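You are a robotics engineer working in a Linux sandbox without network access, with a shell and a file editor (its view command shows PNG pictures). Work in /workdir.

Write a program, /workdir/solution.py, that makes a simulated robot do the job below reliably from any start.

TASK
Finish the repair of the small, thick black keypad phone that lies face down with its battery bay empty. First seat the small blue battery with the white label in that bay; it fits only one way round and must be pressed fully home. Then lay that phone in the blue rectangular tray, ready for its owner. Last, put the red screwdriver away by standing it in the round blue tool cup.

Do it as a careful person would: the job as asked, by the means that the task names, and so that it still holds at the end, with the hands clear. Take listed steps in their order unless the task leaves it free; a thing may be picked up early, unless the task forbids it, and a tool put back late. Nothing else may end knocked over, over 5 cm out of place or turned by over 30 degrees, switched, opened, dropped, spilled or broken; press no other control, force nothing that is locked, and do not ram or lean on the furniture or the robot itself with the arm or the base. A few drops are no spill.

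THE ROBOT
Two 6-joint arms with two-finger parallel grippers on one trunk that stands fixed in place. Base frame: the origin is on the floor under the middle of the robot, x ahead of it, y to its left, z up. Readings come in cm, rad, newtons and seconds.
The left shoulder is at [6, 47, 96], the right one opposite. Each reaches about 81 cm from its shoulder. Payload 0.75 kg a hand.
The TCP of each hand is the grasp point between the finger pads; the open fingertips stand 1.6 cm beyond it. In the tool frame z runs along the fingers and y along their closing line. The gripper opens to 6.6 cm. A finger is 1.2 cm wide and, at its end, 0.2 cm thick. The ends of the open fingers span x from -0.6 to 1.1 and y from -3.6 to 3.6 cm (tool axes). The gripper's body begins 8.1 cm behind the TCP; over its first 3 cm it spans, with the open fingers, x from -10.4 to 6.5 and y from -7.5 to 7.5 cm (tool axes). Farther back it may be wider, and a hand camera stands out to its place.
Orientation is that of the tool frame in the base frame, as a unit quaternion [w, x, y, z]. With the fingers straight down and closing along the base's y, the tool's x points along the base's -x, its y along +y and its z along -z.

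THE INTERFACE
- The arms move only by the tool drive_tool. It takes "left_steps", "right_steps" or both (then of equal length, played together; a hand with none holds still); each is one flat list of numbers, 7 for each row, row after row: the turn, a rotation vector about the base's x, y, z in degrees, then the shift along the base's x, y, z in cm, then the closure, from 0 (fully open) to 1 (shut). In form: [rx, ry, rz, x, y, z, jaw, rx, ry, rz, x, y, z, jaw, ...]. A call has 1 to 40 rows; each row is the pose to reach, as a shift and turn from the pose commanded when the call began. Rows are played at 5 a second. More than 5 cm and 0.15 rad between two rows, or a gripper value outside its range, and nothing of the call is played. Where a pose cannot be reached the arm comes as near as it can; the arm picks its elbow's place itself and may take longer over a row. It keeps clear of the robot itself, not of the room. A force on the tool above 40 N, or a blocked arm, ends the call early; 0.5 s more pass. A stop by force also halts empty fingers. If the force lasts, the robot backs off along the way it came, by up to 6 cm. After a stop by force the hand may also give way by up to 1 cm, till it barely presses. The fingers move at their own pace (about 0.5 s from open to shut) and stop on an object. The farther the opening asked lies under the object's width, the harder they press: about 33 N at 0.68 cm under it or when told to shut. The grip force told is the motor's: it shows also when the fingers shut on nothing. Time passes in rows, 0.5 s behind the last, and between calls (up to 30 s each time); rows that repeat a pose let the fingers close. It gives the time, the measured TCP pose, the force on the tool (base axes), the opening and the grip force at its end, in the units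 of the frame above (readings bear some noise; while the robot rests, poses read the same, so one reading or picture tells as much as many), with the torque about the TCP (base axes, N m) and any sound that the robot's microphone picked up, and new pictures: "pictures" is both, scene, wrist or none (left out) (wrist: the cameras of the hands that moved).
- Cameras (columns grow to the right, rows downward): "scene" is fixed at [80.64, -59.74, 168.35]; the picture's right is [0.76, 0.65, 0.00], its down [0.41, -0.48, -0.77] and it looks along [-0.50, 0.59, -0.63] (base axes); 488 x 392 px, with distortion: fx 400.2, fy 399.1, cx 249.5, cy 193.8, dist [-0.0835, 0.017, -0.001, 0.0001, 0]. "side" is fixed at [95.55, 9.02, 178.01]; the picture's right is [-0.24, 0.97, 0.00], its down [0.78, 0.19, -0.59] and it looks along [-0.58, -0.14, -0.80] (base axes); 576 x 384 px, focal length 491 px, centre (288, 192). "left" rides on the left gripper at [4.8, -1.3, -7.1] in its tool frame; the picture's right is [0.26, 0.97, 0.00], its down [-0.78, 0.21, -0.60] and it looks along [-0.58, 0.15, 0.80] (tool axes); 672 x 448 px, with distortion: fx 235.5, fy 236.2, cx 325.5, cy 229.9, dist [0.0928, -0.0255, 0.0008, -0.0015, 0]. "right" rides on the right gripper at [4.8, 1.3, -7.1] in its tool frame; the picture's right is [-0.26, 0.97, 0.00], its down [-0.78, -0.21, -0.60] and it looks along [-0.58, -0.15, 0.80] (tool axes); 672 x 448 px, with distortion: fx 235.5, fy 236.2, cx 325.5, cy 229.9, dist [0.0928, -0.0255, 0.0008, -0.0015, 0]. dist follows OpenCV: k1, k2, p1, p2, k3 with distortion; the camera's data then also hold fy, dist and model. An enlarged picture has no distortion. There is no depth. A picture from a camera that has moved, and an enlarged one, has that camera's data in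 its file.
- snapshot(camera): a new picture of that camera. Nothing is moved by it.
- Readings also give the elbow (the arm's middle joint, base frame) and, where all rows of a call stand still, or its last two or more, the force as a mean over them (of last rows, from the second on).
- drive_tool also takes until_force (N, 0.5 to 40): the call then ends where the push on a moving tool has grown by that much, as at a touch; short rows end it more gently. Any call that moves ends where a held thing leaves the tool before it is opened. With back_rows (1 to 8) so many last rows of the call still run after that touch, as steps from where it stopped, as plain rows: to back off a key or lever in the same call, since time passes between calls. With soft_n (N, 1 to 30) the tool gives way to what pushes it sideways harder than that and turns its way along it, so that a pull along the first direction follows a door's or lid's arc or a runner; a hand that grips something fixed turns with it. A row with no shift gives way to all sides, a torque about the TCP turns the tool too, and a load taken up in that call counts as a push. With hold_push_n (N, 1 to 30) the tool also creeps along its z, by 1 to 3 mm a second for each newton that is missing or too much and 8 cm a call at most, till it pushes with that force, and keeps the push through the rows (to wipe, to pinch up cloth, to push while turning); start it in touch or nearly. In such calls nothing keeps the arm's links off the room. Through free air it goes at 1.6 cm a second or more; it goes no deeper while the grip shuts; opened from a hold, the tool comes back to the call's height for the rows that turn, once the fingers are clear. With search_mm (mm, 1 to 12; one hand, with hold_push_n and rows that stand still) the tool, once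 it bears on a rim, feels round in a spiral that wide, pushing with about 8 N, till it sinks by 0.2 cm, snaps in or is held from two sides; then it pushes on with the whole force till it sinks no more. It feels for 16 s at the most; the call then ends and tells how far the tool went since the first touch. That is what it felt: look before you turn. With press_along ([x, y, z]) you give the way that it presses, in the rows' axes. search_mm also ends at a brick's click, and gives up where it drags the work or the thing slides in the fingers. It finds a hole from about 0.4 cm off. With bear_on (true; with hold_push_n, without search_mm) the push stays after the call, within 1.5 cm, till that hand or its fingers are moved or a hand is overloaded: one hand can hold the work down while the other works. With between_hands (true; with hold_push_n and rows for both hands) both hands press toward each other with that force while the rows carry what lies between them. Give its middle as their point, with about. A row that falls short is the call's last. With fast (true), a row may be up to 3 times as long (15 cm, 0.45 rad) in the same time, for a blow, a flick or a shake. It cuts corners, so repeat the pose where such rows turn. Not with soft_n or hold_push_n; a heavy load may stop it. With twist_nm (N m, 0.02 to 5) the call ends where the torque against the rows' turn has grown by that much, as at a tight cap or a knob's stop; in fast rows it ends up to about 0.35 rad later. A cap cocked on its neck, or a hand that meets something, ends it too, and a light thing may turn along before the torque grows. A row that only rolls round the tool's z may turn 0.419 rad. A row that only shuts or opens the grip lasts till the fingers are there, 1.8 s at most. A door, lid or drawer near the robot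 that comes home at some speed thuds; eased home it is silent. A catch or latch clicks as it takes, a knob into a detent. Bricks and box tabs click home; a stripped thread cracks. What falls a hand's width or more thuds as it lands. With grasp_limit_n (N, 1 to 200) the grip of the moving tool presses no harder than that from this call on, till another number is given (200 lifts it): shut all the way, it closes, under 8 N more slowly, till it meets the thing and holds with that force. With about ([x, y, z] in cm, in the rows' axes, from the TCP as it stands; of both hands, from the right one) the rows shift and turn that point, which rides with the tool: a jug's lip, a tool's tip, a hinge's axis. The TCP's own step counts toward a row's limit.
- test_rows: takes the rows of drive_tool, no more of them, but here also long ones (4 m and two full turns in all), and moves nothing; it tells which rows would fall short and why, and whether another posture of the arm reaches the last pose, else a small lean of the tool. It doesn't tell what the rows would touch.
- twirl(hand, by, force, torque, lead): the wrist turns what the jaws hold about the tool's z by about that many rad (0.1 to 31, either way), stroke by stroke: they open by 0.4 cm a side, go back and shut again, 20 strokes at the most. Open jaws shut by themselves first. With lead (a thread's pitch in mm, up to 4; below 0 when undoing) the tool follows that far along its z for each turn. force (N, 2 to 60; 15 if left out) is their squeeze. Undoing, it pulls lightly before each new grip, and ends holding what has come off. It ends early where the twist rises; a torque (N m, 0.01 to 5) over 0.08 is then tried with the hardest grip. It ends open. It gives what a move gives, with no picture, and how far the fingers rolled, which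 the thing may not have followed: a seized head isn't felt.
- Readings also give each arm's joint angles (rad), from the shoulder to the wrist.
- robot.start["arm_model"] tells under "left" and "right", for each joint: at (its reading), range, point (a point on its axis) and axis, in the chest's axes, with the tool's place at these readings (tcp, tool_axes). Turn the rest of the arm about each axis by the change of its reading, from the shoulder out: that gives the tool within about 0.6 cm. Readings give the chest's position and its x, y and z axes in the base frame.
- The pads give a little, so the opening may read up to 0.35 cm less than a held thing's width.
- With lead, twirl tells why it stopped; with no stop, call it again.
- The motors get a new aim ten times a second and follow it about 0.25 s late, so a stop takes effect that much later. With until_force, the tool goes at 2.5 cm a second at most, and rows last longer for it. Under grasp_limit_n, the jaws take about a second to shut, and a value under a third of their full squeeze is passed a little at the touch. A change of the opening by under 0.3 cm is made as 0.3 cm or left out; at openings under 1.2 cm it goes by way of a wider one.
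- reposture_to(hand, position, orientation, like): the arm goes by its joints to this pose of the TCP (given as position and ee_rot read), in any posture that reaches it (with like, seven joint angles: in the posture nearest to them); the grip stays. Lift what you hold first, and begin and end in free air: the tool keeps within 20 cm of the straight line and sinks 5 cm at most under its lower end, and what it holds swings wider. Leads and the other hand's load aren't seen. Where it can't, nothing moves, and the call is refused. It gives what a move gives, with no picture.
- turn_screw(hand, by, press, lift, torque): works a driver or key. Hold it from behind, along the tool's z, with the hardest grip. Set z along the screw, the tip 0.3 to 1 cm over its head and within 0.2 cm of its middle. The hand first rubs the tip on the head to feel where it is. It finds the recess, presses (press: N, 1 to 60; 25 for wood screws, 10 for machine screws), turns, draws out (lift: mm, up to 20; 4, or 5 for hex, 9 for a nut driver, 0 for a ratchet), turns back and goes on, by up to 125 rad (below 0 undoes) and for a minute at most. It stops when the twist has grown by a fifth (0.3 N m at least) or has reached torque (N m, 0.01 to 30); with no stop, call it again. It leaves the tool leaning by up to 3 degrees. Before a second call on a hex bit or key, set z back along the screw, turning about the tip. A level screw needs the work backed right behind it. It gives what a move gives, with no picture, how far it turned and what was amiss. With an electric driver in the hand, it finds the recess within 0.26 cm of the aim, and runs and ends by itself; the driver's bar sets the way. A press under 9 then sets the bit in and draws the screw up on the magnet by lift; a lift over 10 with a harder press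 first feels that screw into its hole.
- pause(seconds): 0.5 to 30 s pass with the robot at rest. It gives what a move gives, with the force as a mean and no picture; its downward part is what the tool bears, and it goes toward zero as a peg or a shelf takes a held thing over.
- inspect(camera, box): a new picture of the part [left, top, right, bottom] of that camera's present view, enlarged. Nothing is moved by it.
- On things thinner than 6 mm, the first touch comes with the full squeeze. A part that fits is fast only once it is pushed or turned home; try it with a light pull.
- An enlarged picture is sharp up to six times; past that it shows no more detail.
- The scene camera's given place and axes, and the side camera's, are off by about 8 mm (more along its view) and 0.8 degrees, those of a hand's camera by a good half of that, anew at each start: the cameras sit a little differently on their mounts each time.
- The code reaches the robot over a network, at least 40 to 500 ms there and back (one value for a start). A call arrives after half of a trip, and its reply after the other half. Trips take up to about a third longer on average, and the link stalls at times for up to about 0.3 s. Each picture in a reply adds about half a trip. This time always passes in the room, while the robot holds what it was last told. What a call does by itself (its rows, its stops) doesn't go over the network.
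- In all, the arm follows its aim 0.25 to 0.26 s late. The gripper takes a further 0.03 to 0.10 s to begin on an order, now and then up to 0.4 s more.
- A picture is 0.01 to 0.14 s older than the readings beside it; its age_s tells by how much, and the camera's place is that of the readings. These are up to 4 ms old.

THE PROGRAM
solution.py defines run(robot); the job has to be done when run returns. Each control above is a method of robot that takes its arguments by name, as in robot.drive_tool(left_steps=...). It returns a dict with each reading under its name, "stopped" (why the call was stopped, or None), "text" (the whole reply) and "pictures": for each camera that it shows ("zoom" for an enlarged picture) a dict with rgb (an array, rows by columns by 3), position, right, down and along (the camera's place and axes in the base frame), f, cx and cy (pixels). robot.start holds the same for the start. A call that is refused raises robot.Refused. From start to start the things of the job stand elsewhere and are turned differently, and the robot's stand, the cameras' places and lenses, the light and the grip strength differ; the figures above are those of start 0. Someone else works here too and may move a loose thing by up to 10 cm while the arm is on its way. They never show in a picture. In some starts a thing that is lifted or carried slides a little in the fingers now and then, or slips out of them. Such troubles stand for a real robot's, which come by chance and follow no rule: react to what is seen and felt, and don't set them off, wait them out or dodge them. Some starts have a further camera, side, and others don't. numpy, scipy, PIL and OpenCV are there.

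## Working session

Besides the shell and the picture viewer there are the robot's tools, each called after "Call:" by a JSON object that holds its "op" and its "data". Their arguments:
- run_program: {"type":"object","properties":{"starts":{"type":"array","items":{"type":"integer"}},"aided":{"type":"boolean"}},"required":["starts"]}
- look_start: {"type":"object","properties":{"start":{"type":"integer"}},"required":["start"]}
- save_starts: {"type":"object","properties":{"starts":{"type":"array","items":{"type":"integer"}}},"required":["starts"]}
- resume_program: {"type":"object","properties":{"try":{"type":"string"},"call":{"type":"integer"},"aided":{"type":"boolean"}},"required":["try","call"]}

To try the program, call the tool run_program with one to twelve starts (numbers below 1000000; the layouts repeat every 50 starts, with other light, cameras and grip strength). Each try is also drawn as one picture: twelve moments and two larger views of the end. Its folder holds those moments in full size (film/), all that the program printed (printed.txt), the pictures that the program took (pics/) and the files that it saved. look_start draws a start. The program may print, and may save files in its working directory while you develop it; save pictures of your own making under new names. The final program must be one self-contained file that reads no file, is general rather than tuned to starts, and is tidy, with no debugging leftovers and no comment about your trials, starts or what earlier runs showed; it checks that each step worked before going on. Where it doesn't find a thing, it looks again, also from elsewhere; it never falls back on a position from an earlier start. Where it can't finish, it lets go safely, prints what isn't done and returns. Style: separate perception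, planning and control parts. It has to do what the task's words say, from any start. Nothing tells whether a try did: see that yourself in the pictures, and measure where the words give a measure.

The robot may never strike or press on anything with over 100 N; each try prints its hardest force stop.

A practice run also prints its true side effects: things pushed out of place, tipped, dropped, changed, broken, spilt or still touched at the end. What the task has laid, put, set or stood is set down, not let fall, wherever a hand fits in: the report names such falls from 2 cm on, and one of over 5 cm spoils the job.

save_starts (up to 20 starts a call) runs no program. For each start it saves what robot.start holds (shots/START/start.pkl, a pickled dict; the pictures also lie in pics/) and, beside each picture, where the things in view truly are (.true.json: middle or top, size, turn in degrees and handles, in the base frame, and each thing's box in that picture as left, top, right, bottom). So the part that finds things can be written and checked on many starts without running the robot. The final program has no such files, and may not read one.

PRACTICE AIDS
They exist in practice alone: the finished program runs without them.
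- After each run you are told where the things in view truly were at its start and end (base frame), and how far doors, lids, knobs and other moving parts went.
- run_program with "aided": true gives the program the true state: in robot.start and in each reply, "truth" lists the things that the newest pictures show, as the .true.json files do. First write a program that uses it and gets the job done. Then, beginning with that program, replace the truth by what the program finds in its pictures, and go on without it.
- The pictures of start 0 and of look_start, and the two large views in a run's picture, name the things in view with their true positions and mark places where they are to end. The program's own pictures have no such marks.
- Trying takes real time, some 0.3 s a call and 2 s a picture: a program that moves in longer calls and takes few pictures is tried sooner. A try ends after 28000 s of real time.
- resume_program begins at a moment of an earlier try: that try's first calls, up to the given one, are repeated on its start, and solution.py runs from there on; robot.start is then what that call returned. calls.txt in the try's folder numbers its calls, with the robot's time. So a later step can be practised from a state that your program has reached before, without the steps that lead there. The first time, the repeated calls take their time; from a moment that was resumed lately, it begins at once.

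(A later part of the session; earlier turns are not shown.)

```bash
cd /workdir && wc -l src/*.py && cat src/p5_job.py
```

```text
   95 src/p1_geometry.py
  654 src/p2_perception.py
  497 src/p3_planning.py
  373 src/p4_control.py
  465 src/p5_job.py
 2084 total


# ---------------------------------------------------------------- control: handling things

class Worker:
    """Finds, picks up and sets down things with the two arms."""

    def __init__(self, robot):
        self.arms = [Arm(robot, side) for side in ("left", "right")]
        self.lookout = Lookout(robot, self.arms)
        self.things = self.lookout.things
        self.ground = self.errors_at_grip = None
        self.astray = {}

    def holder(self, shape):
        return next((arm for arm in self.arms if arm.hand.load is shape), None)

    def park(self, arm):
        """Take an empty hand up and aside, out of the cameras' and the other arm's way."""
        target = shift(25, 0.87 * arm.kinematics.shoulder[1], COUNTER_Z + 23) @ turn("y", np.pi)
        if not arm.hand.load and gap(arm.pose, target)[0] > 4:
            arm.travel(target, self.things)

    def engage(self, arm):
        """Make an empty hand ready for work."""
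        for other in self.arms:
            if other is not arm:
                self.park(other)
        arm.set_opening(FULL_OPENING)

    def survey(self, shapes):
        """Calibrate the hands' cameras, find the things, and note the free ground that they mark out."""
        for arm in self.arms:
            self.park(arm)
            for sideways in (0, 6, -6):
                arm.settle(shift(y=sideways) @ arm.pose, 2.0)
                if arm.calibrate():
                    break
        self.find([shape for shape in shapes if shape not in self.things])
        self.ground = Ground(self.things)

    def clear_hands(self):
        for arm in self.arms:
            if arm.hand.load:
                self.put_down(arm)
            self.park(arm)

    def start_afresh(self, shapes):
        """Empty and park the hands, and give up what is believed about the places of these things."""
        self.clear_hands()
        self.astray.update({shape: None for shape in shapes if not self.lookout.is_masked(shape)})

    def find(self, shapes):
        """Find things anywhere: with the fixed cameras, again with the hands aside, then with the hands' cameras."""
        missing = self.lookout.find(shapes)
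        if missing:
            self.clear_hands()
            missing = self.lookout.find(missing)
        for arm, (x, y) in itertools.product(self.arms, ((32, 0.6), (32, 0.2), (42, 0.3), (44, 0.65))):
            if missing:
                self.engage(arm)
                arm.travel(shift(x, y * arm.kinematics.shoulder[1], COUNTER_Z + 20) @ turn("y", np.pi - 0.2), self.things)
                missing = [shape for shape in missing if not self.lookout.look_around(arm, shape, self.lookout.area)]
        if missing:
            raise Lost("cannot find the " + " and the ".join(shape.name for shape in missing))

    def find_astray(self):
        """Find what has gone astray, first with the hand that lost it. What isn't flat and by itself gets a close look."""
        astray = dict(self.astray)
        self.find([shape for shape, arm in astray.items()
                   if not (arm and self.lookout.look_around(arm, shape, around(self.things[shape], 13)))])
        self.astray.clear()
        for shape in astray:
            if shape.may_lean and (not lies_flat(shape, self.things[shape]) or neighbours_of(shape, self.things)):
                self.visit(shape)

    def visit(self, shape):
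        """Look at a thing from above with whichever hand gets there best; gives that arm."""
        pose = self.things[shape]
        top = shift(*pose[:2, 3], apply(pose, shape.corners)[:, 2].max() + 1.0) @ turn("z", yaw_of(pose))
        arm, tool = self.reach(top, np.radians(np.arange(0, 360, 30)), without(self.things, shape))
        self.examine(arm, shape, inverse(pose) @ tool, 1.0, 1.5)
        return arm

    def reach(self, pose, yaws, things):
        """An arm, made ready, and its tool pose for bringing the fingertips to a pose."""
        plan = plan_touch(self.arms, pose, yaws, things)
        if plan is None:
            raise Setback("no hand gets there")
        self.engage(plan[0])
        return plan

    def examine(self, arm, shape, work, doubt, lowest):
        """Look at a thing from near a tool pose given in its frame; if need be from farther off."""
        for farther in (0, 1, 2):
            shown = {self.lookout.look_of(thing): self.things[thing] for thing in self.stack(shape)}
            pose = viewpoint(arm, shown, self.things[shape] @ work, self.things, self.ground, doubt + farther, lowest + 2 * farther)
            if pose is not None:
                arm.travel(pose, self.things)
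                if self.sight(arm, shape, min(2 * doubt + farther, 2.0)):
                    return
        self.start_afresh(self.stack(shape))
        raise Setback(f"the {shape.name} cannot be seen from near")

    def stack(self, shape):
        return [*supports_of(shape, self.things[shape], self.things), shape]

    def sight(self, arm, shape, doubt):
        """Sight what a thing lies on, the thing and its neighbours; tells whether the first two were seen."""
        stack = self.stack(shape)
        for thing in stack:
            before = self.things[thing]
            if not self.lookout.look(arm, thing, doubt) and (thing is shape or not self.lookout.is_masked(thing)):
                self.watch(thing)
                if not self.lookout.look_around(arm, thing, around(before, 13)):
                    return False
            if has_moved(thing, self.things[thing], before):
                raise Setback(f"the {thing.name} has moved")
        for thing in neighbours_of(shape, self.things):
            if thing not in stack and doubt > 0.5:
                self.lookout.glance(arm, thing, doubt)
        return True

    def follow(self, arm, shape):
        """Sight a thing anew during close work."""
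        if not self.sight(arm, shape, 0.3):
            raise Setback(f"the {shape.name} is lost from sight")

    def check_grip(self, arm, shallowest=np.inf):
        """Measure how the load lies in the hand. One that isn't recognised there, or is held too high up, is put down."""
        load = arm.hand.load
        seen = self.lookout.measure_grip(arm)
        if not seen:
            arm.rise(1.0)
            seen = self.lookout.measure_grip(arm)
        if not seen or apply(inverse(arm.hand.grip), FINGERTIP)[2] > shallowest:
            self.put_down(arm)
            self.astray[load] = arm
            raise Setback(f"the {load.name} has shifted in the fingers")

    def watch(self, *shapes):
        for shape in shapes:
            if self.lookout.was_moved(shape):
                raise Setback(f"the {shape.name} has moved")

    def plan(self, shape, destination, arms=None, former=None):
        plan = plan_transfer(arms or self.arms, shape, destination, self.things, former)
        if plan is None:
            raise Setback(f"no grip brings the {shape.name} there")
        return plan

    def pick_up(self, shape, destination):
        """Grip a thing in a way that also reaches the destination, and lift it."""
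        handling, plan = HANDLING[shape], self.plan(shape, destination)
        arm, over = plan.arm, np.ptp(shape.corners[:, 2]) + 0.4
        self.engage(arm)
        self.examine(arm, shape, plan.hold, 2.0, over + 2.5)
        self.watch(CUP, TRAY)
        hold = self.plan(shape, destination, [arm], plan).hold
        arm.set_opening(max(handling.opening, 4.5))
        self.examine(arm, shape, hold, 0.4, over)
        arm.set_opening(handling.opening)
        arm.settle(self.things[shape] @ shift(z=over) @ hold, 0.25)
        arm.settle(self.things[shape] @ hold)
        if shape is not SCREWDRIVER:
            self.follow(arm, shape)
            arm.settle(self.things[shape] @ hold, 0.13)
        arm.set_opening(0.0)
        self.lookout.touch(shape)
        if abs(arm.hand.opening - handling.width + 0.1) > 0.45:
            self.astray[shape] = arm
            raise Setback(f"the grip missed the {shape.name}")
        self.errors_at_grip = arm.lean, arm.offset
        arm.hand.load, arm.hand.grip = shape, inverse(arm.pose) @ self.lookout.take(shape)
        arm.rise(2.0)
        self.check_grip(arm, handling.shallowest)

    def let_go(self, arm, spare):
        """Open the fingers by so much, and note where the load is."""
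        load, pose = arm.hand.load, arm.pose @ arm.hand.grip
        arm.hand.load = None
        arm.set_opening(HANDLING[load].width + spare)
        self.lookout.put(load, pose)

    def put_on_counter(self, arm, spot):
        shape = arm.hand.load
        arm.lean, arm.offset = self.errors_at_grip
        arm.travel(shift(z=2.5) @ spot @ inverse(arm.hand.grip), self.things)
        self.lookout.measure_grip(arm)
        arm.settle(shift(z=0.8) @ spot @ inverse(arm.hand.grip), 0.4)
        arm.touch_down(shift(z=0.2) @ spot @ inverse(arm.hand.grip), 0.25)
        self.let_go(arm, 1.4)
        self.lookout.put(shape, laid_flat(shape, self.things[shape]))
        arm.rise(3.0)

    def put_down(self, arm):
        """Lay a hand's load on the nearest free spot."""
        spot = nearest_spot(arm, self.things, self.ground)
        if spot is None:
            raise Setback(f"no free spot for the {arm.hand.load.name}")
        self.put_on_counter(arm, spot)

    def drag(self, shape):
        """Draw a thing away from its neighbours with the shut fingers' tips on its top."""
        spot = dragging_spot(shape, self.things[shape])
        arm, tool = self.reach(spot, np.radians(np.arange(0, 360, 30)), without(self.things, shape))
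        self.examine(arm, shape, inverse(self.things[shape]) @ tool, 0.8, 2.5)
        tool = shift(*(dragging_spot(shape, self.things[shape]) - spot)[:3, 3]) @ tool
        way = plan_drag(arm, tool, shape, self.things, self.ground)
        arm.set_opening(0.0)
        arm.settle(shift(z=2.5) @ tool, 0.4)
        arm.settle(shift(z=0.5) @ tool, 0.25)
        arm.press(3, way)
        self.lookout.put(shape, laid_flat(shape, shift(*way) @ self.lookout.take(shape)))
        self.astray[shape] = arm
        arm.rise(5.0)
        arm.set_opening(FULL_OPENING)
        self.find_astray()

    def free(self, shape):
        for _ in range(2):
            if not self.holder(shape) and is_stuck(shape, self.things):
                self.drag(shape)

    def move_within_reach(self, shape):
        """Bring a thing to a better spot first, if what is to be done with it is hard or impossible where it lies."""
        direct = onward_cost(self.arms, shape, self.things)
        if direct > 4.5:
            spot, cost = plan_detour(self.arms, shape, self.things, self.ground)
            if cost + 1.0 < direct:
                self.pick_up(shape, on_counter(spot))
                self.put_on_counter(self.holder(shape), spot)
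            elif np.isinf(direct) and shape is not PHONE:
                self.drag(shape)

    def drop_useless_grip(self, shape):
        arm = self.holder(shape)
        if arm and plan_transfer([arm], shape, DESTINATIONS[shape], self.things) is None:
            self.put_down(arm)

    def take(self, shape):
        """The arm that holds a thing so that it reaches its destination; the thing is picked up or gripped anew if need be."""
        self.drop_useless_grip(shape)
        if not self.holder(shape):
            self.free(shape)
            self.move_within_reach(shape)
            self.pick_up(shape, DESTINATIONS[shape])
        return self.holder(shape)

    def recover(self):
        """After a setback: note what has slipped out of a hand, and take the hands off the things."""
        for arm in self.arms:
            load = arm.hand.load
            if load and arm.hand.opening < 0.5 * HANDLING[load].width:
                self.lookout.put(load, laid_flat(load, arm.pose @ arm.hand.grip))
                arm.hand.load, self.astray[load] = None, arm
            if not arm.hand.load and arm.jaw == 1.0 and arm.hand.opening > 0.5:
                arm.set_opening(min(arm.hand.opening + 1.0, FULL_OPENING))
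            for _ in range(4):
                if height_of(arm.pose, arm.hand) < 2.0 or clearance(arm.pose, Hand(FULL_OPENING), self.things) < 0.3:
                    arm.rise(2.5)
            if arm in self.astray.values():
                arm.set_opening(FULL_OPENING)


# ---------------------------------------------------------------- the job

class Repair:
    """The three steps. Each starts from whatever state it finds and returns only once its result has been seen."""

    def __init__(self, robot):
        self.worker = Worker(robot)
        self.lookout, self.things = self.worker.lookout, self.worker.things

    def survey(self):
        self.worker.survey((BATTERY, PHONE, TRAY, CUP, SCREWDRIVER))

    def seat_battery(self):
        worker = self.worker
        if worker.holder(PHONE):
            worker.put_down(worker.holder(PHONE))
        worker.find_astray()
        worker.drop_useless_grip(BATTERY)
        if worker.holder(BATTERY):
            self.lay_in_bay(worker.holder(BATTERY))
        elif not over_bay(against_seat(self.things)):
            worker.free(BATTERY)
            if BATTERY not in riders_of(PHONE, self.things):
                worker.move_within_reach(PHONE)
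            self.lay_in_bay(worker.take(BATTERY))
        elif not in_bay(against_seat(self.things)):
            if is_stuck(BATTERY, self.things):
                self.slide_into_bay()
            else:
                self.lay_in_bay(worker.take(BATTERY))
        self.press_home()
        self.lookout.take(BATTERY)
        self.lookout.put(LOADED_PHONE, self.lookout.take(PHONE))

    def lay_in_bay(self, arm):
        worker = self.worker

        def above(rise):
            """The tool's pose with the battery over its seat and the fingertips so far over the rim."""
            tool = self.things[PHONE] @ PHONE.seat @ inverse(arm.hand.grip)
            return shift(z=PHONE.rim + rise - height_of(tool, Hand(arm.hand.opening))) @ tool

        worker.examine(arm, PHONE, PHONE.seat @ inverse(arm.hand.grip), 1.0, 2.2)
        worker.plan(BATTERY, IN_BAY)
        worker.check_grip(arm)
        worker.examine(arm, PHONE, PHONE.seat @ inverse(arm.hand.grip), 0.3, 1.5)
        arm.settle(above(0.7), 0.2)
        for rise in (0.5, 0.12, 0.12, 0.12):
            arm.settle(above(rise))
            worker.check_grip(arm)
            worker.follow(arm, PHONE)
            distance, angle = gap(arm.pose, above(0.12))
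            if distance + 3 * angle < 0.13:
                break
        if apart(arm.pose, above(0.12)) > 0.2:
            raise Setback("the battery cannot be brought over the bay")
        worker.let_go(arm, 1.2)
        self.lookout.put(BATTERY, self.things[PHONE] @ PHONE.seat)
        arm.rise(2.0)

    def slide_into_bay(self):
        """Cage a battery that hangs on the bay's side between the fingertips, and slide it to the middle."""
        worker = self.worker
        x, y = against_seat(self.things)[:2, 3]
        middle = self.things[PHONE] @ PHONE.seat @ shift(0, y, PHONE.rim + 0.12 - PHONE.seat[2, 3])
        arm, tool = worker.reach(middle, (np.pi / 2, -np.pi / 2), without(self.things, PHONE, BATTERY))
        hold = inverse(self.things[PHONE]) @ tool
        worker.examine(arm, BATTERY, inverse(self.things[BATTERY]) @ tool, 0.5, 1.5)
        for rise in (1.2, 0):
            arm.settle(self.things[PHONE] @ shift(x, 0, rise) @ hold, 0.15)
        arm.set_opening(HANDLING[BATTERY].width + 0.2)
        arm.settle(self.things[PHONE] @ hold)
        arm.set_opening(HANDLING[BATTERY].opening)
        self.lookout.put(BATTERY, self.things[PHONE] @ PHONE.seat @ shift(y=y))
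        arm.rise(2.0)

    def press_home(self):
        """Press the battery's middle with the fingertips, harder each time, until it is seen to be home."""
        worker = self.worker
        top = self.things[PHONE] @ PHONE.seat @ shift(z=BATTERY.top + 0.1)
        arm, tool = worker.reach(top, np.radians(np.arange(0, 360, 30)), without(self.things, PHONE, BATTERY))
        hold = inverse(self.things[PHONE]) @ tool

        def measure():
            arm.set_opening(FULL_OPENING)
            worker.examine(arm, BATTERY, inverse(self.things[BATTERY]) @ self.things[PHONE] @ hold, 0.6, 2.0)
            if not in_bay(against_seat(self.things)):
                raise Setback("the battery lies askew")
            return against_seat(self.things)

        before = measure()
        self.lookout.touch(PHONE)
        for force in (8, 16, 24, 30):
            arm.set_opening(1.0)
            arm.settle(shift(z=0.4) @ self.things[PHONE] @ hold, 0.2)
            arm.press(force)
            arm.rise(2.0)
            if is_home(measure(), before, any(arm.snap_heard for arm in worker.arms)):
                return
        raise Setback("the battery does not go home")

    def lay_phone(self):
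        worker = self.worker
        worker.find_astray()
        if worker.holder(LOADED_PHONE) or not in_tray(self.things):
            self.lower_into_tray(worker.take(LOADED_PHONE))
        worker.visit(LOADED_PHONE)
        if not in_tray(self.things):
            raise Setback("the phone does not lie in the tray")

    def lower_into_tray(self, arm):
        worker = self.worker
        for doubt, lowest in ((0.8, IN_TRAY.rise + 0.3), (0.3, IN_TRAY.rise)):
            goal = worker.plan(LOADED_PHONE, IN_TRAY).goal
            worker.examine(arm, TRAY, goal @ inverse(arm.hand.grip), doubt, lowest)
            worker.check_grip(arm)
        tool = self.things[TRAY] @ goal @ inverse(arm.hand.grip)
        arm.settle(shift(z=IN_TRAY.rise - 0.3) @ tool, 0.2)
        arm.settle(shift(z=2.0) @ tool, 0.3)
        arm.touch_down(shift(z=0.1) @ tool, 0.2)
        worker.let_go(arm, 0.5)
        arm.rise(IN_TRAY.rise + 0.5)

    def stand_screwdriver(self):
        worker = self.worker
        beside_cup = SCREWDRIVER in worker.astray and apart(self.things[SCREWDRIVER], self.things[CUP]) < 9
        if not (beside_cup and self.seen_in_cup()):
            worker.find_astray()
            self.lower_into_cup(worker.take(SCREWDRIVER))
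            if not self.seen_in_cup():
                raise Setback("the screwdriver is not in the cup")

    def lower_into_cup(self, arm):
        worker = self.worker

        def above(rise):
            return shift(z=rise) @ self.things[CUP] @ goal @ inverse(arm.hand.grip)

        for doubt in (2.5, 1.8):
            goal = worker.plan(SCREWDRIVER, IN_CUP).goal
            worker.examine(arm, CUP, dipped(goal @ inverse(arm.hand.grip)), doubt, 2.0)
            worker.check_grip(arm)
        for _ in range(3):
            goal = worker.plan(SCREWDRIVER, IN_CUP).goal
            arm.travel(above(IN_CUP.rise), self.things)
            worker.watch(CUP)
            worker.check_grip(arm)
            if gap(arm.pose, above(IN_CUP.rise))[1] < 0.1:
                break
        arm.settle(above(IN_CUP.rise), 0.7)
        arm.slide(above(2.5), 2.5)
        arm.touch_down(above(0.0), 0.35)
        worker.let_go(arm, 1.8)
        worker.astray[SCREWDRIVER] = arm
        arm.rise(1.5)
        arm.slide(shift(z=1.0) @ arm.pose @ shift(z=-8))

    def seen_in_cup(self):
        self.worker.clear_hands()
        camera, cup = self.lookout.watch(CUP)
        return bool(camera) and red_in_cup(camera.view(apply(cup, CUP.corners), 1.0), cup) > 0.6


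def persist(robot, worker, step, shapes, attempts):
    """Run a step, and again after each setback; gives the last setback if it never succeeds.

    When a setback repeats itself, the step's things are looked for afresh.
    """
    setbacks = []
    while len(setbacks) < attempts:
        try:
            if setbacks:
                worker.recover()
            if len(setbacks) > 1 and str(setbacks[-1]) == str(setbacks[-2]):
                worker.start_afresh(shapes)
            step()
            return None
        except (Setback, robot.Refused) as setback:
            print("setback:", setback)
            setbacks.append(setback)
            if sum(isinstance(earlier, Lost) for earlier in setbacks) > 2:
                break
    return setbacks[-1]


def run(robot):
    repair = Repair(robot)
    steps = [("finding the things", repair.survey, ()),
             ("seating the battery", repair.seat_battery, (PHONE, BATTERY)),
             ("laying the phone in the tray", repair.lay_phone, (TRAY, LOADED_PHONE)),
             ("standing the screwdriver in the cup", repair.stand_screwdriver, (CUP, SCREWDRIVER))]
    for index, (name, step, shapes) in enumerate(steps):
        trouble = persist(robot, repair.worker, step, shapes, 14)
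        if trouble:
            print("Not done:", ", ".join(name for name, _, _ in steps[index:]) + ";", trouble)
            break
    else:
        print("Done: the battery is home, the phone lies in the tray and the screwdriver stands in the cup.")
    if persist(robot, repair.worker, repair.worker.clear_hands, (), 3):
        print("Not done: taking the hands clear.")
```

```bash
cd /workdir && ls -d runs/03[1-4]* | head -60; for s in 211 227 249; do echo == $s; tail -n 40 runs/034_start$s/printed.txt | cut -c1-220; done
```

```text
runs/031_start156
runs/031_start157
runs/031_start163
runs/031_start164
runs/031_start165
runs/031_start166
runs/031_start167
runs/031_start168
runs/031_start169
runs/031_start170
runs/031_start171
runs/031_start172
runs/032_start172
runs/032_start173
runs/032_start174
runs/032_start175
runs/032_start176
runs/032_start177
runs/032_start178
runs/032_start179
runs/032_start180
runs/032_start181
runs/032_start182
runs/032_start183
runs/033_start184
runs/033_start185
runs/033_start186
runs/033_start187
runs/033_start188
runs/033_start189
runs/033_start190
runs/033_start191
runs/033_start192
runs/033_start193
runs/033_start194
runs/033_start195
runs/034_start185
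runs/034_start196
runs/034_start197
runs/034_start199
runs/034_start200
runs/034_start201
runs/034_start211
runs/034_start224
runs/034_start227
runs/034_start233
runs/034_start242
runs/034_start249
== 211
Done: the battery is home, the phone lies in the tray and the screwdriver stands in the cup.
== 227
Done: the battery is home, the phone lies in the tray and the screwdriver stands in the cup.
== 249
Done: the battery is home, the phone lies in the tray and the screwdriver stands in the cup.
```

```bash
cd /workdir && cat src/p3_planning.py
```

```text
# ---------------------------------------------------------------- planning: arm and hand

class Kinematics:
    """An arm as waist, shoulder, elbow and a spherical wrist (roll, pitch, roll)."""
    easy = np.array([(-1.9, -0.5, 0.9, -1.6, 0.5, -2.45), (1.9, 1.5, 2.1, 1.6, 1.7, 2.45)])
    margin = np.array([(0.5, 0.5, 0.26, 1.0, 0.3, 0.4), (0.5, 0.3, 0.3, 1.0, 0.3, 0.4)])

    def __init__(self, start, side):
        model = start["arm_model"][side]
        points = np.array(model["point"])
        self.shoulder = points[1] + start["chest position"]
        self.upper = np.linalg.norm(points[3] - points[1])
        self.fore = np.linalg.norm(points[5] - points[3])
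        self.hand = np.linalg.norm(model["tcp"] - points[5])

    def forward(self, joints):
        waist, lean, bend, twist, pitch, roll = joints
        elbow = shift(*self.shoulder) @ turn("z", waist) @ turn("y", lean) @ shift(z=self.upper)
        wrist = elbow @ turn("y", bend) @ shift(z=self.fore)
        return wrist @ turn("z", twist) @ turn("y", pitch) @ turn("z", roll) @ shift(z=self.hand)

    def joints(self, poses, least_bend=0.0):
        """The joints for a pose or an array of poses; where they are too far, the arm points at them."""
        wrist = poses[..., :3, 3] - self.hand * poses[..., :3, 2] - self.shoulder
        x, y, z = np.moveaxis(wrist, -1, 0)
        cosine = (x * x + y * y + z * z - self.upper ** 2 - self.fore ** 2) / (2 * self.upper * self.fore)
        bend = np.arccos(np.clip(cosine, -1, np.cos(least_bend)))
        waist = np.arctan2(y, x)
        lean = np.arctan2(np.hypot(x, y), z) - np.arctan2(self.fore * np.sin(bend), self.upper + self.fore * np.cos(bend))
        slope = lean + bend
        across = np.stack([-np.sin(waist), np.cos(waist), 0 * waist], -1)
        along = np.stack([np.cos(waist) * np.sin(slope), np.sin(waist) * np.sin(slope), np.cos(slope)], -1)
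        rest = np.stack([np.cross(across, along), across, along], -2) @ poses[..., :3, :3]
        return np.stack([waist, lean, bend, np.arctan2(rest[..., 1, 2], rest[..., 0, 2]),
                         np.arccos(np.clip(rest[..., 2, 2], -1, 1)), np.arctan2(rest[..., 2, 1], -rest[..., 2, 0])], -1)

    def strain(self, poses, slack=1.0):
        """0 for easy poses, about 1 near a limit, infinite beyond `slack` times the margin."""
        joints = self.joints(poses)
        excess = np.maximum(np.maximum((self.easy[0] - joints) / self.margin[0], (joints - self.easy[1]) / self.margin[1]), 0)
        return np.where(excess.max(-1) > slack, np.inf, np.sum(excess ** 2, -1))


FULL_OPENING = 6.6
FINGERTIP = np.array([0.43, 0.0, 1.6])
FINGER_SECTIONS = np.array([(1.6, -0.15, 1.0, 0.2), (-3.3, -1.5, 2.2, 2.1), (-5.0, -2.85, 2.85, 2.5), (-7.0, -2.1, 2.1, 2.6)])
HAND_PARTS = [box(np.linspace(-2.1, 2.1, 3), np.linspace(-7.6, 7.6, 9), (-7.2, -10)),
              box(np.linspace(2, 6.5, 3), np.linspace(-2.6, 2.6, 3), (-6.8, -9.4)),
              box(np.linspace(-11, -4, 4), np.linspace(-2.8, 2.8, 3), (-9.4, -14)),
              box((-4, 4), (-3.5, 3.5), (-13, -17, -21, -24))]
HAND_BODY = np.vstack(HAND_PARTS)


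def finger_points(opening, side, depths):
    """The corners of a finger's cross-sections at these values of the tool's z."""
    z, *columns = FINGER_SECTIONS[::-1].T
    sections = zip(depths, *(np.interp(depths, z, column) for column in columns))
    return np.vstack([box((low, high), side * (opening / 2 + np.array([0, thickness])), [depth])
                      for depth, low, high, thickness in sections])


def finger_hulls(opening):
    return [finger_points(opening, side, depths) for side in (-1, 1) for depths in ((1.6, -3.3), (-3.3, -5.0), (-5.0, -7.0))]


def outline_points(shape):
    """Points on the faces of a shape's bounding box, in its own frame."""
    low, high = shape.corners.min(0), shape.corners.max(0)
    return box(*(np.linspace(a, b, int((b - a) / 1.1) + 2) for a, b in zip(low, high)))


@dataclass
class Hand:
    """What a hand carries through the room: its opening, a held shape and that shape's pose in the tool frame."""
    opening: float = FULL_OPENING
    load: Shape = None
    grip: np.ndarray = None

    def tips(self):
        """Points of the fingers and the load."""
        points = [finger_points(self.opening, side, np.linspace(1.6, -7, 15)) for side in (-1, 1)]
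        return np.vstack(points + ([apply(self.grip, outline_points(self.load))] if self.load else []))

    def hold(self):
        """The tool's pose in the frame of the load, which parallel fingers bring to their middle."""
        hold = inverse(self.grip)
        return shift(x=-hold[0, 3]) @ hold

    def hulls(self):
        return finger_hulls(self.opening) + ([apply(self.grip, self.load.corners)] if self.load else [])


# ---------------------------------------------------------------- planning: clearance and routes

class Ground:
    """The part of the counter that is known to be there and free: where the things lay at first, and in front of that."""

    def __init__(self, things):
        points = np.vstack([apply(pose, shape.corners)[:, :2] for shape, pose in things.items() if shape is not CUP])
        self.low, self.high = np.minimum(points.min(0), (COUNTER_FRONT, np.inf)), points.max(0)
        self.sides = ConvexHull([*points, self.low, (self.low[0], self.high[1])]).equations

    def outside(self, points):
        """How far points are outside of it; below 0 within."""
        return (points[..., :2] @ self.sides[:, :2].T + self.sides[:, 2]).max(-1)


def distance_to(shape, points, hollow):
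    """How far points, given in a shape's frame, are from it; 0 within."""
    extent = np.abs(shape.corners).max(0)
    dx, dy = np.moveaxis(np.abs(points[..., :2]) - extent[:2] + shape.rounding, -1, 0)
    outside = np.hypot(np.maximum(dx, 0), np.maximum(dy, 0)) + np.minimum(np.maximum(dx, dy), 0) - shape.rounding
    inside = -outside - (shape.wall if hollow else np.inf)
    return np.hypot(np.maximum(np.maximum(outside, inside), 0), np.maximum(points[..., 2] - extent[2], 0))


def carried(poses, points):
    """Points of the tool frame as they lie for each of several tool poses."""
    return points @ np.swapaxes(poses[..., :3, :3], -1, -2) + poses[..., None, :3, 3]


def clearance(poses, hand, things, hollow=True):
    """For each tool pose the room around the hand. Its body needs more room, and stays over low clutter."""
    tips, body = carried(poses, hand.tips()), carried(poses, HAND_BODY)
    room = body[..., 2].min(-1) - COUNTER_Z - 2.0
    for shape, pose in things.items():
        local = inverse(pose)
        room = np.minimum(room, distance_to(shape, apply(local, tips), hollow).min(-1))
        room = np.minimum(room, distance_to(shape, apply(local, body), False).min(-1) - 0.7)
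    return room


def height_of(poses, hand):
    return carried(poses, hand.tips())[..., 2].min(-1) - COUNTER_Z


def between(a, b, count):
    return [a + (b - a) * share for share in np.linspace(0, 1, count + 1)[1:]]


def route(kinematics, start, goal, hand, things):
    """The corners of the lowest clear way between two tool poses, or None. Between them the joints move evenly."""
    def poses_at(points):
        return np.array([kinematics.forward(point) for point in points])

    def room(poses):
        return np.minimum(clearance(poses, hand, things), height_of(poses, hand))

    distance, angle = gap(start, goal)
    length = distance + 10 * angle
    joints = np.linspace(kinematics.joints(start), kinematics.joints(goal), 2 + int(angle / 0.5) * bool(hand.load))
    stations = poses_at(joints)
    heights, radii = height_of(stations, hand), np.linalg.norm(stations[:, :2, 3] - kinematics.shoulder[:2], axis=1)
    needed = min(0.6 + 0.06 * length, 2.0)
    allowed = np.minimum(room(stations[[0, -1]]), needed) - 0.15
    limits = (allowed[0], max(allowed.min(), 0.05) if length < 7 else needed - 0.15, max(allowed[1], 0.05))
    for height in (-np.inf if length < 7 else 2.5, 3.5, 5, 7, 9, 11, 14, 18, 23):
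        raised = joints - np.outer(np.maximum(height - heights, 0) / radii, (0, 1, 0, 0, 0, 0))
        across = [point for a, b in zip(raised, raised[1:]) for point in between(a, b, int(length / (len(raised) - 1)) + 4)]
        legs = (between(joints[0], raised[0], 6), across, between(raised[-1], joints[-1], 6))
        if all(room(poses_at(leg)).min() >= limit for leg, limit in zip(legs, limits)):
            return [*poses_at(raised), goal]
    return None


def dipped(tool):
    """A tool pose pitched down, if need be, so far that its camera sees what stands ahead on the counter."""
    pitch = max(np.arcsin(tool[2, 2]) + 0.2, 0)
    return pose_of(rotation_by(pitch * unit(np.cross((0, 0, 1), tool[:3, 2]))) @ tool[:3, :3], tool[:3, 3])


def viewpoint(arm, shown, work, things, ground, doubt, lowest):
    """A tool pose near `work`, turned like it and at least `lowest` higher, that shows some shapes at their poses well.

    The greater the doubt about their place, the more a full view counts against the way to go.
    A load is kept low and over the counter, an upright one so far from the edge that it could topple.
    """
    eye, span = arm.eye(), 1.0 + 0.5 * min(doubt, 2.0) + max(np.ptp(shape.corners[:, 2]) for shape in shown) / 8
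    offsets = box(np.arange(-8, 9) * span, np.arange(-8, 9) * span, lowest + np.array([0, 0.8, 2, 3.5, 5.5, 8]) * span)
    poses = np.tile(work, (len(offsets), 1, 1))
    poses[:, :3, 3] += offsets

    def shares(shape, pose, error):
        edges = shape.edges(apply(inverse(pose) @ shift(z=lowest) @ work, eye.eye))
        points = apply(pose, edges[:, :3] + error) - offsets[:, None]
        return share_seen(edges, eye.shows(eye.project(apply(inverse(work), points)), 8))

    share = np.mean([np.min([shares(shape, pose, error) for shape, pose in shown.items()], 0)
                     for error in ((doubt, 0, 0), (-doubt, 0, 0), (0, doubt, 0), (0, -doubt, 0))], 0)
    costs = np.linalg.norm(offsets * (1, 1, 2.0 if arm.hand.load else 0.6), axis=1) + 0.3 * arm.strain(poses, 1.4)
    costs += 200 * np.maximum(min(0.27 + 0.2 * doubt, 0.8) - share, 0) - (10 + 20 * doubt) * np.sqrt(np.minimum(share, 0.9))
    if arm.hand.load:
        load = apply(work @ arm.hand.grip, arm.hand.load.corners)
        middle = load.mean(0)
        costs += 2 * np.maximum(COUNTER_FRONT + 1.3 * np.ptp(load[:, 2]) - middle[0] - offsets[:, 0], 0)
        costs[ground.outside(middle + offsets) > max(ground.outside(middle), -3.0)] = np.inf
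    for index in np.argsort(costs)[:600]:
        high_enough = np.hypot(*offsets[index, :2]) < 4 or height_of(poses[index], arm.hand) > 2.2
        if np.isfinite(costs[index]) and high_enough and clearance(poses[index], arm.hand, things, False) > 0.3 + 0.6 * doubt:
            return poses[index]
    return None


# ---------------------------------------------------------------- planning: holds, goals and detours

@dataclass
class Handling:
    """How a thing is gripped: its width, the opening to come with, where along it, and how low the fingertips go.

    The first of the places and depths are the best; with the fingertips over `shallowest` a thing is not carried off.
    The tilt costs are for raising and for lowering the camera's side, which lets a long load fill the picture.
    The last cost is for a blind hold.
    """
    width: float
    opening: float
    places: tuple
    depths: tuple
    shallowest: float
    tilt_costs: tuple
    blind_cost: float = 0.0


PHONE_HANDLING = Handling(5.2, FULL_OPENING, (-0.2, -1.5, -3.0, -4.2), (0.3, 0.5, 0.7), 0.95, (1.5, 11.0))
HANDLING = {BATTERY: Handling(3.9, 5.2, (0.0, -1.3, 1.3, -2.4, 2.4), (0.1, 0.19, 0.28), 0.7, (5.0, 5.0)),
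            PHONE: PHONE_HANDLING, LOADED_PHONE: PHONE_HANDLING,
            SCREWDRIVER: Handling(0.9, 2.4, (-3.8, -4.4, -2.8, -1.3, 0.0, 1.4, 2.7), (-0.45, -0.3), 0.3, (0.5, 0.5), 1.5)}


def hold_at(y, depth, yaw, tilt):
    """A tool pose in a thing's frame, with the fingertips' lower corner at a depth. The camera's side goes down by `tilt`."""
    return shift(0, y, depth + 0.55 * abs(np.sin(tilt))) @ turn("z", yaw) @ turn("y", np.pi - tilt) @ shift(*-FINGERTIP)


def is_blind(holds):
    """Whether a hold has the thing's +y end behind the fingers, as the hand's camera sees it."""
    return holds[..., 1, 0] < 0


def holds_of(shape, places=None, depths=None, rolls=(0.0, 0.2, -0.2)):
    """The ways to grip a thing across, at so many of its places and depths, and what each costs."""
    handling, holds, costs = HANDLING[shape], [], []
    for y, depth, roll, yaw, tilt in itertools.product(handling.places[:places], handling.depths[:depths], rolls,
                                                       (np.pi / 2, -np.pi / 2), np.radians(np.arange(-30, 40, 6))):
        middle = shift(z=depth + 0.6 * abs(roll))
        holds.append(middle @ turn("y", roll) @ hold_at(y, 0, yaw, tilt))
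        costs.append(0.5 * abs(y - handling.places[0]) + handling.tilt_costs[int(tilt > 0)] * tilt ** 2
                     + 10 * abs(roll) + 8 * (depth - handling.depths[0]) + handling.blind_cost * is_blind(holds[-1]))
    return np.array(holds), np.array(costs)


@dataclass
class Destination:
    """Where a thing may go: poses in the frame of a base (None: the room), their costs, and the way down to them."""
    base: Shape
    poses: np.ndarray
    costs: np.ndarray
    rise: float

    def goals(self, things):
        return things[self.base] @ self.poses if self.base else self.poses


def standing_in_cup():
    """On its tip and leaning a little toward a near part of the rim, so that the tip does not skid when it is let go."""
    choices = list(itertools.product(np.radians(np.arange(0, 360, 12)), np.radians((-14, -8, 8, 14, 20)), (0.1, 0.8)))
    upright = turn("z", np.pi / 2) @ turn("x", -np.pi / 2) @ shift(y=-SCREWDRIVER.tip)
    poses = [turn("z", heading) @ shift(2.0 * np.sign(lean) - 8 * np.tan(lean), 0, CUP.floor + drop) @ turn("y", lean) @ upright
             for heading, lean, drop in choices]
    return Destination(CUP, np.array(poses), np.array([8 * abs(lean) + drop - 0.7 for _, lean, drop in choices]), 9.2)


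def on_counter(pose):
    return Destination(None, pose[None], np.zeros(1), 2.5)


IN_BAY = Destination(PHONE, PHONE.seat[None], np.zeros(1), 2.5)
IN_TRAY = Destination(TRAY, np.array([shift(z=TRAY.floor) @ turn("z", yaw) for yaw in (0, np.pi)]), np.zeros(2), 4.3)
IN_CUP = standing_in_cup()
DESTINATIONS = {BATTERY: IN_BAY, PHONE: IN_TRAY, LOADED_PHONE: IN_TRAY, SCREWDRIVER: IN_CUP}


@dataclass
class Transfer:
    """A thing's way in one grip: the tool's pose in its frame, and its last pose in the frame of the destination's base."""
    arm: object
    hold: np.ndarray
    goal: np.ndarray
    cost: float


def reach_costs(arm, poses, holds, rise, slack=1.0):
    """The cost of being at a thing and over it, for each of its poses (rows) and each hold (columns)."""
    tools = poses[:, None] @ holds
    return arm.strain(tools, slack) + 0.5 * arm.strain(shift(z=rise) @ tools, max(slack, 1.3))


def crowding(tools, hand, things, least, up=np.array([0, 0, 1])):
    """The cost of little room for tool poses and the way down to them."""
    room = np.min([clearance(shift(*rise * up) @ tools, hand, things) for rise in (0, 1.5, 4)], 0)
    return np.where(room < least, np.inf, 0.8 / np.maximum(room, 0.1))


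def without(things, *shapes):
    return {shape: pose for shape, pose in things.items() if shape not in shapes}


def lies_flat(shape, pose):
    return abs(pose[2, 3] - COUNTER_Z - shape.rest_height) < 1e-3 and tilt_of(pose) < 1e-3


def near(points, things, distance):
    """The things that are, seen from above, at most so far from some of these points."""
    return [shape for shape, pose in things.items()
            if distance_to(shape, apply(inverse(pose), points * (1, 1, 0)), False).min() <= distance]


def supports_of(shape, pose, things):
    """The things that a thing at this pose lies on, lies in or leans against."""
    if lies_flat(shape, pose) or not shape.may_lean:
        return []
    points = apply(pose, outline_points(shape) * (0.7 if tilt_of(pose) < 0.13 else 1.1))
    return near(points, without(things, shape, BATTERY, SCREWDRIVER), 0.0)


def riders_of(shape, things):
    return [other for other, pose in things.items() if shape in supports_of(other, pose, things)]


def neighbours_of(shape, things):
    return near(apply(things[shape], outline_points(shape)), without(things, shape), 2.5)


def is_stuck(shape, things):
    """Whether a thing has to be dragged free before a grip: there is no room for one, or a thin thing leans."""
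    pose = things[shape]
    leans = tilt_of(pose) > 0.13 and apply(pose, shape.corners)[:, 2].min() < COUNTER_Z + 0.45
    return shape is BATTERY and leans or not len(grips_of(shape, things)[0])


def grips_of(shape, things):
    """The holds for picking a thing up where it lies, and their costs. One that doesn't lie flat takes any that fits."""
    pose, hand = things[shape], Hand(HANDLING[shape].opening)
    if not lies_flat(shape, pose):
        (holds, costs), least = holds_of(shape), 0.04
    elif shape is SCREWDRIVER:
        (holds, costs), least = holds_of(shape, depths=1), 0.15
    else:
        (holds, costs), least = holds_of(shape, 3, 1, [0.0]), 0.3
    costs = costs + crowding(pose @ holds, hand, without(things, shape), least, pose[:3, 2])
    usable = np.isfinite(costs) & (height_of(pose @ holds, hand) > -0.15)
    return holds[usable], costs[usable]


def plan_transfer(arms, shape, destination, things, former=None):
    """The cheapest way to bring a thing to a destination in one grip, or None.

    A held thing keeps its grip, and holds like that of a former plan are preferred. What goes into the cup has to be in sight.
    """
    handling, plans = HANDLING[shape], []
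    holder = [arm for arm in arms if arm.hand.load is shape]
    holds, grip_costs = (holder[0].hand.hold()[None], np.zeros(1)) if holder else grips_of(shape, things)
    if destination is IN_CUP:
        grip_costs = np.where(is_blind(holds), np.inf, grip_costs)
    if former:
        grip_costs = grip_costs + [2 * gap(hold, former.hold)[1] for hold in holds]
    for arm in holder or arms:
        if holder:
            first, costs = arm.pose[None], grip_costs
        else:
            first = things[shape] @ holds
            costs = grip_costs + reach_costs(arm, things[shape][None], holds, 3.0, 1.2 if former else 1.0)[0]
        goals = destination.goals(things)
        costs = costs + destination.costs[:, None] + reach_costs(arm, goals, holds, destination.rise, 1.35 if holder else 1.2 if former else 1.0)
        costs = costs + 0.05 * np.abs(arm.kinematics.joints(goals[:, None] @ holds) - arm.kinematics.joints(first)).sum(-1)
        order = np.argsort(costs, axis=None)[:600]
        rows, columns = np.unravel_index(order[np.isfinite(costs.flat[order])], costs.shape)
        if len(rows):
            others = without(things, shape, PHONE if destination is IN_BAY else None)
            tools = goals[rows] @ holds[columns]
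            totals = costs[rows, columns] + crowding(tools, Hand(handling.width + 0.5), others, 0.05 if holder else 0.2)
            best = np.argmin(totals)
            plans.append(Transfer(arm, holds[columns[best]], destination.poses[rows[best]], totals[best]))
    return min((plan for plan in plans if np.isfinite(plan.cost)), key=lambda plan: plan.cost, default=None)


def costs_to(arms, shape, things, goals):
    """The rough cost of bringing a thing from where it lies to each of many poses."""
    holds, grip_costs = grips_of(shape, things)
    best = np.inf
    for arm in arms:
        costs = grip_costs + reach_costs(arm, things[shape][None], holds, 3.0)[0]
        few = np.argsort(costs)[:50]
        best = np.minimum(best, (costs[few] + reach_costs(arm, goals, holds[few], 2.5)).min(1, initial=np.inf))
    return best


def costs_from(arms, shape, things, starts):
    """The rough cost of bringing a thing from each of many poses to its destination."""
    destination, (holds, costs) = DESTINATIONS[shape], holds_of(shape, 1, 1, [0.0])
    return np.min([costs + reach_costs(arm, starts, holds, 3.0) + reach_costs(arm, destination.goals(things), holds, destination.rise).min(0)
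                   for arm in arms], axis=(0, 2))


def free_spots(shape, things, ground):
    """Flat poses on the ground with room around them, and what each costs."""
    spots = np.array([flat_pose(x, y, yaw) @ shift(z=shape.rest_height) for x, y, yaw in itertools.product(
        *(np.arange(low, high, 2.0) for low, high in zip(ground.low + 0.6, ground.high)), np.radians(np.arange(0, 360, 15)))])
    spots = spots[(ground.outside(spots[:, :3, 3]) < -2.0) & (ground.outside(carried(spots, box([0], (-6, 6), [0]))).max(-1) < 1.0)]
    outline = outline_points(shape)
    outline = outline[outline[:, 2] == outline[:, 2].min()]
    room = np.full(len(spots), 10.0)
    for other, pose in without(things, shape).items():
        room = np.minimum(room, distance_to(other, apply(inverse(pose), carried(spots, outline)), False).min(-1))
    return spots[room > 2.0], 0.3 * np.maximum(4.0 - room[room > 2.0], 0)


def nearest_spot(arm, things, ground):
    """A free spot near a hand where it can lay its load down, or None."""
    spots, costs = free_spots(arm.hand.load, things, ground)
    tools = spots @ inverse(arm.hand.grip)
    costs = costs + reach_costs(arm, spots, inverse(arm.hand.grip)[None], 2.5, 1.2)[:, 0]
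    costs = costs + 0.3 * np.abs(arm.kinematics.joints(tools) - arm.kinematics.joints(arm.pose)) @ (8, 8, 4, 2, 2, 1)
    order = np.argsort(costs)[:300]
    costs = costs[order] + crowding(tools[order], Hand(), without(things, arm.hand.load), 0.5)
    return spots[order[np.argmin(costs)]] if np.isfinite(costs).any() else None


def plan_touch(arms, pose, yaws, things):
    """An arm and a tool pose, as upright as may be, with the fingertips at a level pose's origin; or None."""
    choices = list(itertools.product(yaws, np.radians(np.arange(-24, 31, 6))))
    holds = np.array([hold_at(0, 0, yaw, tilt) for yaw, tilt in choices])
    tools, plans = pose @ holds, []
    for arm in arms:
        costs = [5 * tilt ** 2 + 0.5 * abs(np.cos(yaw)) + 0.03 * gap(tool, arm.pose)[0] + 0.3 * gap(tool, arm.pose)[1]
                 for (yaw, tilt), tool in zip(choices, tools)]
        costs = costs + reach_costs(arm, pose[None], holds, 3.0, 1.3)[0] + crowding(tools, Hand(1.0), things, 0.3)
        plans.append((costs.min(), arm, tools[np.argmin(costs)]))
    cost, arm, tool = min(plans, key=lambda plan: plan[0])
    return (arm, tool) if np.isfinite(cost) else None


def dragging_spot(shape, pose):
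    """Where to put a fingertip on a thing to drag it: on its top, toward its low side if it leans."""
    corners = apply(pose, shape.corners[shape.corners[:, 2] == shape.corners[:, 2].max()])
    weights = 1 + np.tanh(corners[:, 2].mean() - corners[:, 2]) / 3
    return shift(*np.average(corners, 0, weights)) @ turn("z", yaw_of(pose))


def plan_drag(arm, tool, shape, things, ground):
    """A short, level shift that gives a thing the most room without running it into another."""
    headings, lengths = np.radians(np.arange(0, 360, 15)), np.arange(0, 10.1, 0.5)
    shifts = lengths[:, None] * np.stack([np.cos(headings), np.sin(headings), 0 * headings], -1)[:, None]
    outline = apply(things[shape], outline_points(shape))
    foot = outline[outline[:, 2] < outline[:, 2].min() + 0.3]
    points, room = outline * (1, 1, 0) + shifts[:, :, None], 10.0
    for other, pose in without(things, shape).items():
        inside = other is TRAY and distance_to(other, apply(inverse(pose), foot), False).max() == 0
        room = np.minimum(room, distance_to(other, apply(inverse(pose), points), inside))
    overlap, lack = np.maximum(0.4 - room, 0).mean(-1), np.maximum(3.0 - room, 0)
    tools = np.tile(tool, (*shifts.shape[:2], 1, 1))
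    tools[..., :3, 3] += shifts
    costs = lengths + 3 * lack.max(-1) + 8 * lack.mean(-1) + np.minimum(arm.strain(tools, 1.4), 30)
    costs += 3 * np.maximum(ground.outside(things[shape][:3, 3] + shifts) + 3, 0)
    costs += 50 * (np.logical_or.accumulate(overlap > overlap[:, :1] + 0.005, axis=1) | (lengths < 1.5))
    return shifts[np.unravel_index(np.argmin(costs), costs.shape)]


def onward_cost(arms, shape, things):
    """What the transfers cost that are still to come and that depend on where a thing lies."""
    if shape is PHONE:
        seating, laying = plan_transfer(arms, BATTERY, IN_BAY, things), plan_transfer(arms, PHONE, IN_TRAY, things)
        return (seating.cost if seating else np.inf) + (laying.cost if laying else 8.0)
    plan = plan_transfer(arms, shape, DESTINATIONS[shape], things)
    return plan.cost if plan else np.inf


def plan_detour(arms, shape, things, ground):
    """The best free spot to bring a thing to first, and what the whole then costs."""
    spots, costs = free_spots(shape, things, ground)
    if not len(spots):
        return None, np.inf
    costs = costs + 0.03 * np.linalg.norm((spots - things[shape])[:, :2, 3], axis=1)
    onward = costs_from(arms, shape, things, spots)
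    if shape is PHONE:
        onward = np.minimum(onward, 8.0) + costs_to(arms, BATTERY, things, spots @ PHONE.seat)
    rough = costs + costs_to(arms, shape, things, spots) + onward
    best = (None, np.inf)
    for rank, index in enumerate(np.argsort(rough)[:120]):
        if not np.isfinite(rough[index]) or rank >= 15 and best[0] is not None:
            break
        first = plan_transfer(arms, shape, on_counter(spots[index]), things)
        total = first.cost + costs[index] + onward_cost(arms, shape, {**things, shape: spots[index]}) if first else np.inf
        if total < best[1]:
            best = (spots[index], total)
    return best
```

```bash
cd /workdir/dev && for p in 031 032 033; do python rep.py $p | grep -c "cup cannot"; python rep.py $p | grep "cup cannot"; done; cat rep.py; cat tail.py; ls ../runs/034_start227 | head -30; ls ../runs/034_start227/pics | wc -l
```

```text
0
0
0
# rep.py RUNPREFIX : setbacks and key figures per run
import glob,sys,re,itertools
for run in sorted(glob.glob('/workdir/runs/%s*'%sys.argv[1]),key=lambda r:(r.split('/')[-1][:3],int(r.split('start')[1].split('_')[0]))):
    try: L=open(run+'/log.txt').read().split('\n')
    except OSError: continue
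    ev=[(l.split()[1],l.split('>>> ')[1].replace('setback: ','').replace('the ','').replace(' with its battery','+')[:44]) for l in L if '>>>' in l]
    out=['%s %s%s'%(g[0][0].split('.')[0],k if not k.startswith('Done') else 'DONE',' x%d'%len(g) if len(g)>1 else '') for k,g in ((k,list(g)) for k,g in itertools.groupby(ev,key=lambda e:e[1]))]
    print(run.split('/')[-1],'fails',sum('FAIL' in l for l in L),'|','; '.join(out),'| CRASH' if any('Traceback' in l for l in L) else '')


import pickle, time, sys, traceback
np.set_printoptions(suppress=True,precision=2,linewidth=170)
LOG=open('log.txt','w'); CLK=[0.0,0]; TRUTH={}
def log(*a): print('%3d %6.1f'%(CLK[1],CLK[0]),*a,file=LOG,flush=True)
NAMES={'battery':'blue battery','phone':'keypad phone','phone with its battery':'keypad phone','tray':'blue parts tray','cup':'blue tool cup','screwdriver':'red screwdriver'}
def P6(p): return np.r_[p[:3,3],np.degrees(rotation_vector(p))]
def terr(shape,p):
    t=TRUTH.get(NAMES[shape.name])
    if not t: return ''
    return 'TRUE err (%.1f %.1f %.1f) foot %.1f'%(p[0,3]-t['centre'][0],p[1,3]-t['centre'][1],(np.degrees(yaw_of(p))-t['yaw']+180)%360-180,t['foot_top_z'][0])
COUNT=[0]
def keep(view,items,tag):
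    COUNT[0]+=1; n='v%03d_%s'%(COUNT[0],tag)
    pickle.dump((cv2.imencode('.png',np.uint8(view.rgb))[1],{k:(v if k!='hidden' else cv2.imencode('.png',v)[1]) for k,v in view.__dict__.items() if k not in('rgb','_images')},[(type(s).__name__,p) for s,p in items],dict(TRUTH)),open(n+'.pkl','wb'))
    return n
class Spy:
    def __init__(s,robot): s.robot=robot; s.start=robot.start; s.Refused=robot.Refused; TRUTH.update({t['name']:t for t in robot.start.get('truth',[])})
    def __getattr__(s,n):
        def f(**kw):
            CLK[1]+=1
            r=getattr(s.robot,n)(**kw); CLK[0]=r.get('clock',CLK[0])
            TRUTH.update({t['name']:t for t in r.get('truth',[])})
            if r.get('stopped'): log('STOPPED',r['stopped'])
            if 'heard:' in r['text']: log('HEARD',r['text'].partition('heard:')[2].split('\n')[0])
            for side in ('left','right'):
                f=r.get(side+'_wrist_force')
                if f is not None and side+'_steps' in kw and abs(f[2])>11: log('FORCE',side,f)
            return r
        return f
def wrap(owner,name,after):
    f=globals()[name] if owner is None else getattr(owner,name)
    def g(*a,**k):
        r=f(*a,**k); after(r,*a,**k); return r
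    if owner is None: globals()[name]=g
    else: setattr(owner,name,g)
def _rec(r,shape,view,guess,doubt):
    n=keep(view,[(shape,r.pose if r else guess),(shape,guess)],type(shape).__name__[:6]+('' if r else '_FAIL'))
    log(n,'doubt',doubt,*(('sup %.2f seen %.2f'%(r.support,r.seen),'delta',P6(inverse(guess)@r.pose),terr(shape,r.pose)) if r else ()))
wrap(None,'recognise',_rec)
def _held(r,shape,view,guess,pivot):
    n=keep(view,[(shape,r.pose if r else guess),(shape,guess)],'held'+('' if r else '_FAIL'))
    log(n,*(('sup %.2f seen %.2f'%(r.support,r.seen),'delta',P6(inverse(guess)@r.pose)) if r else ()))
wrap(None,'recognise_held',_held)
wrap(None,'find_fingers',lambda r,v:log('fingers %.2f'%r.support,P6(r.pose)))
wrap(None,'red_in_cup',lambda r,v,c:log(keep(v,[(CUP,c)],'red'),'red',r))
wrap(None,'viewpoint',lambda r,arm,shown,work,*a:log('  viewpoint',[s.name[:7] for s in shown],None if r is None else (r-work)[:3,3]))
wrap(None,'plan_detour',lambda r,*a:log('detour',None if r[0] is None else P6(r[0]),r[1]))
wrap(Lookout,'accept',lambda r,l,arm,*a:log('  lean',arm.side,np.degrees(Rotation.from_matrix(arm.lean).as_rotvec()),'dz %.2f'%arm.offset[2]))
wrap(Arm,'settle',lambda r,arm,t,*a,**k:log('  settle',(arm.pose-t)[:3,3],'%.1f'%np.degrees(gap(arm.pose,t)[1]),'h %.2f'%height_of(arm.pose,arm.hand)))
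wrap(Arm,'travel',lambda r,arm,t,*a:log('  travel',arm.side,t[:3,3],'err',(arm.pose-t)[:3,3],'%.1f'%np.degrees(gap(arm.pose,t)[1]),'q',arm.kinematics.joints(arm.reading)))
wrap(Arm,'set_opening',lambda r,arm,o:log('  GRIP',arm.hand.opening) if o==0 else None)
wrap(Arm,'press',lambda r,arm,f,*a:log('PRESS',f,arm.snap_heard,'h %.2f'%height_of(arm.pose,arm.hand)))
wrap(Arm,'slide',lambda r,arm,t,*a:log('    slide',(arm.pose-t)[:3,3],'%.1f'%np.degrees(gap(arm.pose,t)[1])))
wrap(None,'in_bay',lambda r,o:log('BAY',r,P6(o)))
wrap(None,'in_tray',lambda r,t:log('TRAY',r,P6(inverse(t[TRAY])@t[LOADED_PHONE])))
wrap(Lookout,'was_moved',lambda r,l,s:log('  watch',[s.name] if r else []))
wrap(None,'plan_drag',lambda r,arm,tool,shape,things,g:log('DRAG',shape.name,r,P6(things[shape]),'tilt %.0f'%np.degrees(tilt_of(things[shape]))))
wrap(Worker,'let_go',lambda r,*a:log('LET GO'))
wrap(Worker,'plan',lambda r,w,shape,*a:log('PLAN',shape.name,r.arm.side,'cost %.1f'%r.cost,'y %.1f tilt %.0f roll %.0f'%(apply(r.hold,FINGERTIP)[1],-np.degrees(np.arcsin(r.hold[2,0])),np.degrees(np.arcsin(r.hold[2,1]))),'cam %+d'%np.sign(r.hold[1,0]),'goal tilt %.0f'%np.degrees(np.arccos(-(r.goal@r.hold)[2,2]))))
_print=print
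def print(*a,**k):
    if not k:
        log('>>>',*a)
        if a[0]!='setback:': _print(*a)
    else: _print(*a,**k)
_run=run
def run(robot):
    try: _run(Spy(robot))
    except Exception: log(traceback.format_exc()); raise
calls.txt
film
film.png
log.txt
pics
printed.txt
solution.py
v001_Batter.pkl
v002_Phone.pkl
v003_Tray.pkl
v004_Cup.pkl
v005_Screwd_FAIL.pkl
v006_Screwd.pkl
v007_Screwd.pkl
v008_Phone.pkl
v009_Cup.pkl
v010_Tray.pkl
v011_Phone.pkl
v012_Phone.pkl
v013_held.pkl
v014_held.pkl
v015_Batter.pkl
v016_Cup.pkl
v017_Tray.pkl
v018_Batter.pkl
v019_Batter.pkl
v020_held.pkl
v021_Phone.pkl
v022_held.pkl
v023_Phone.pkl
194
```

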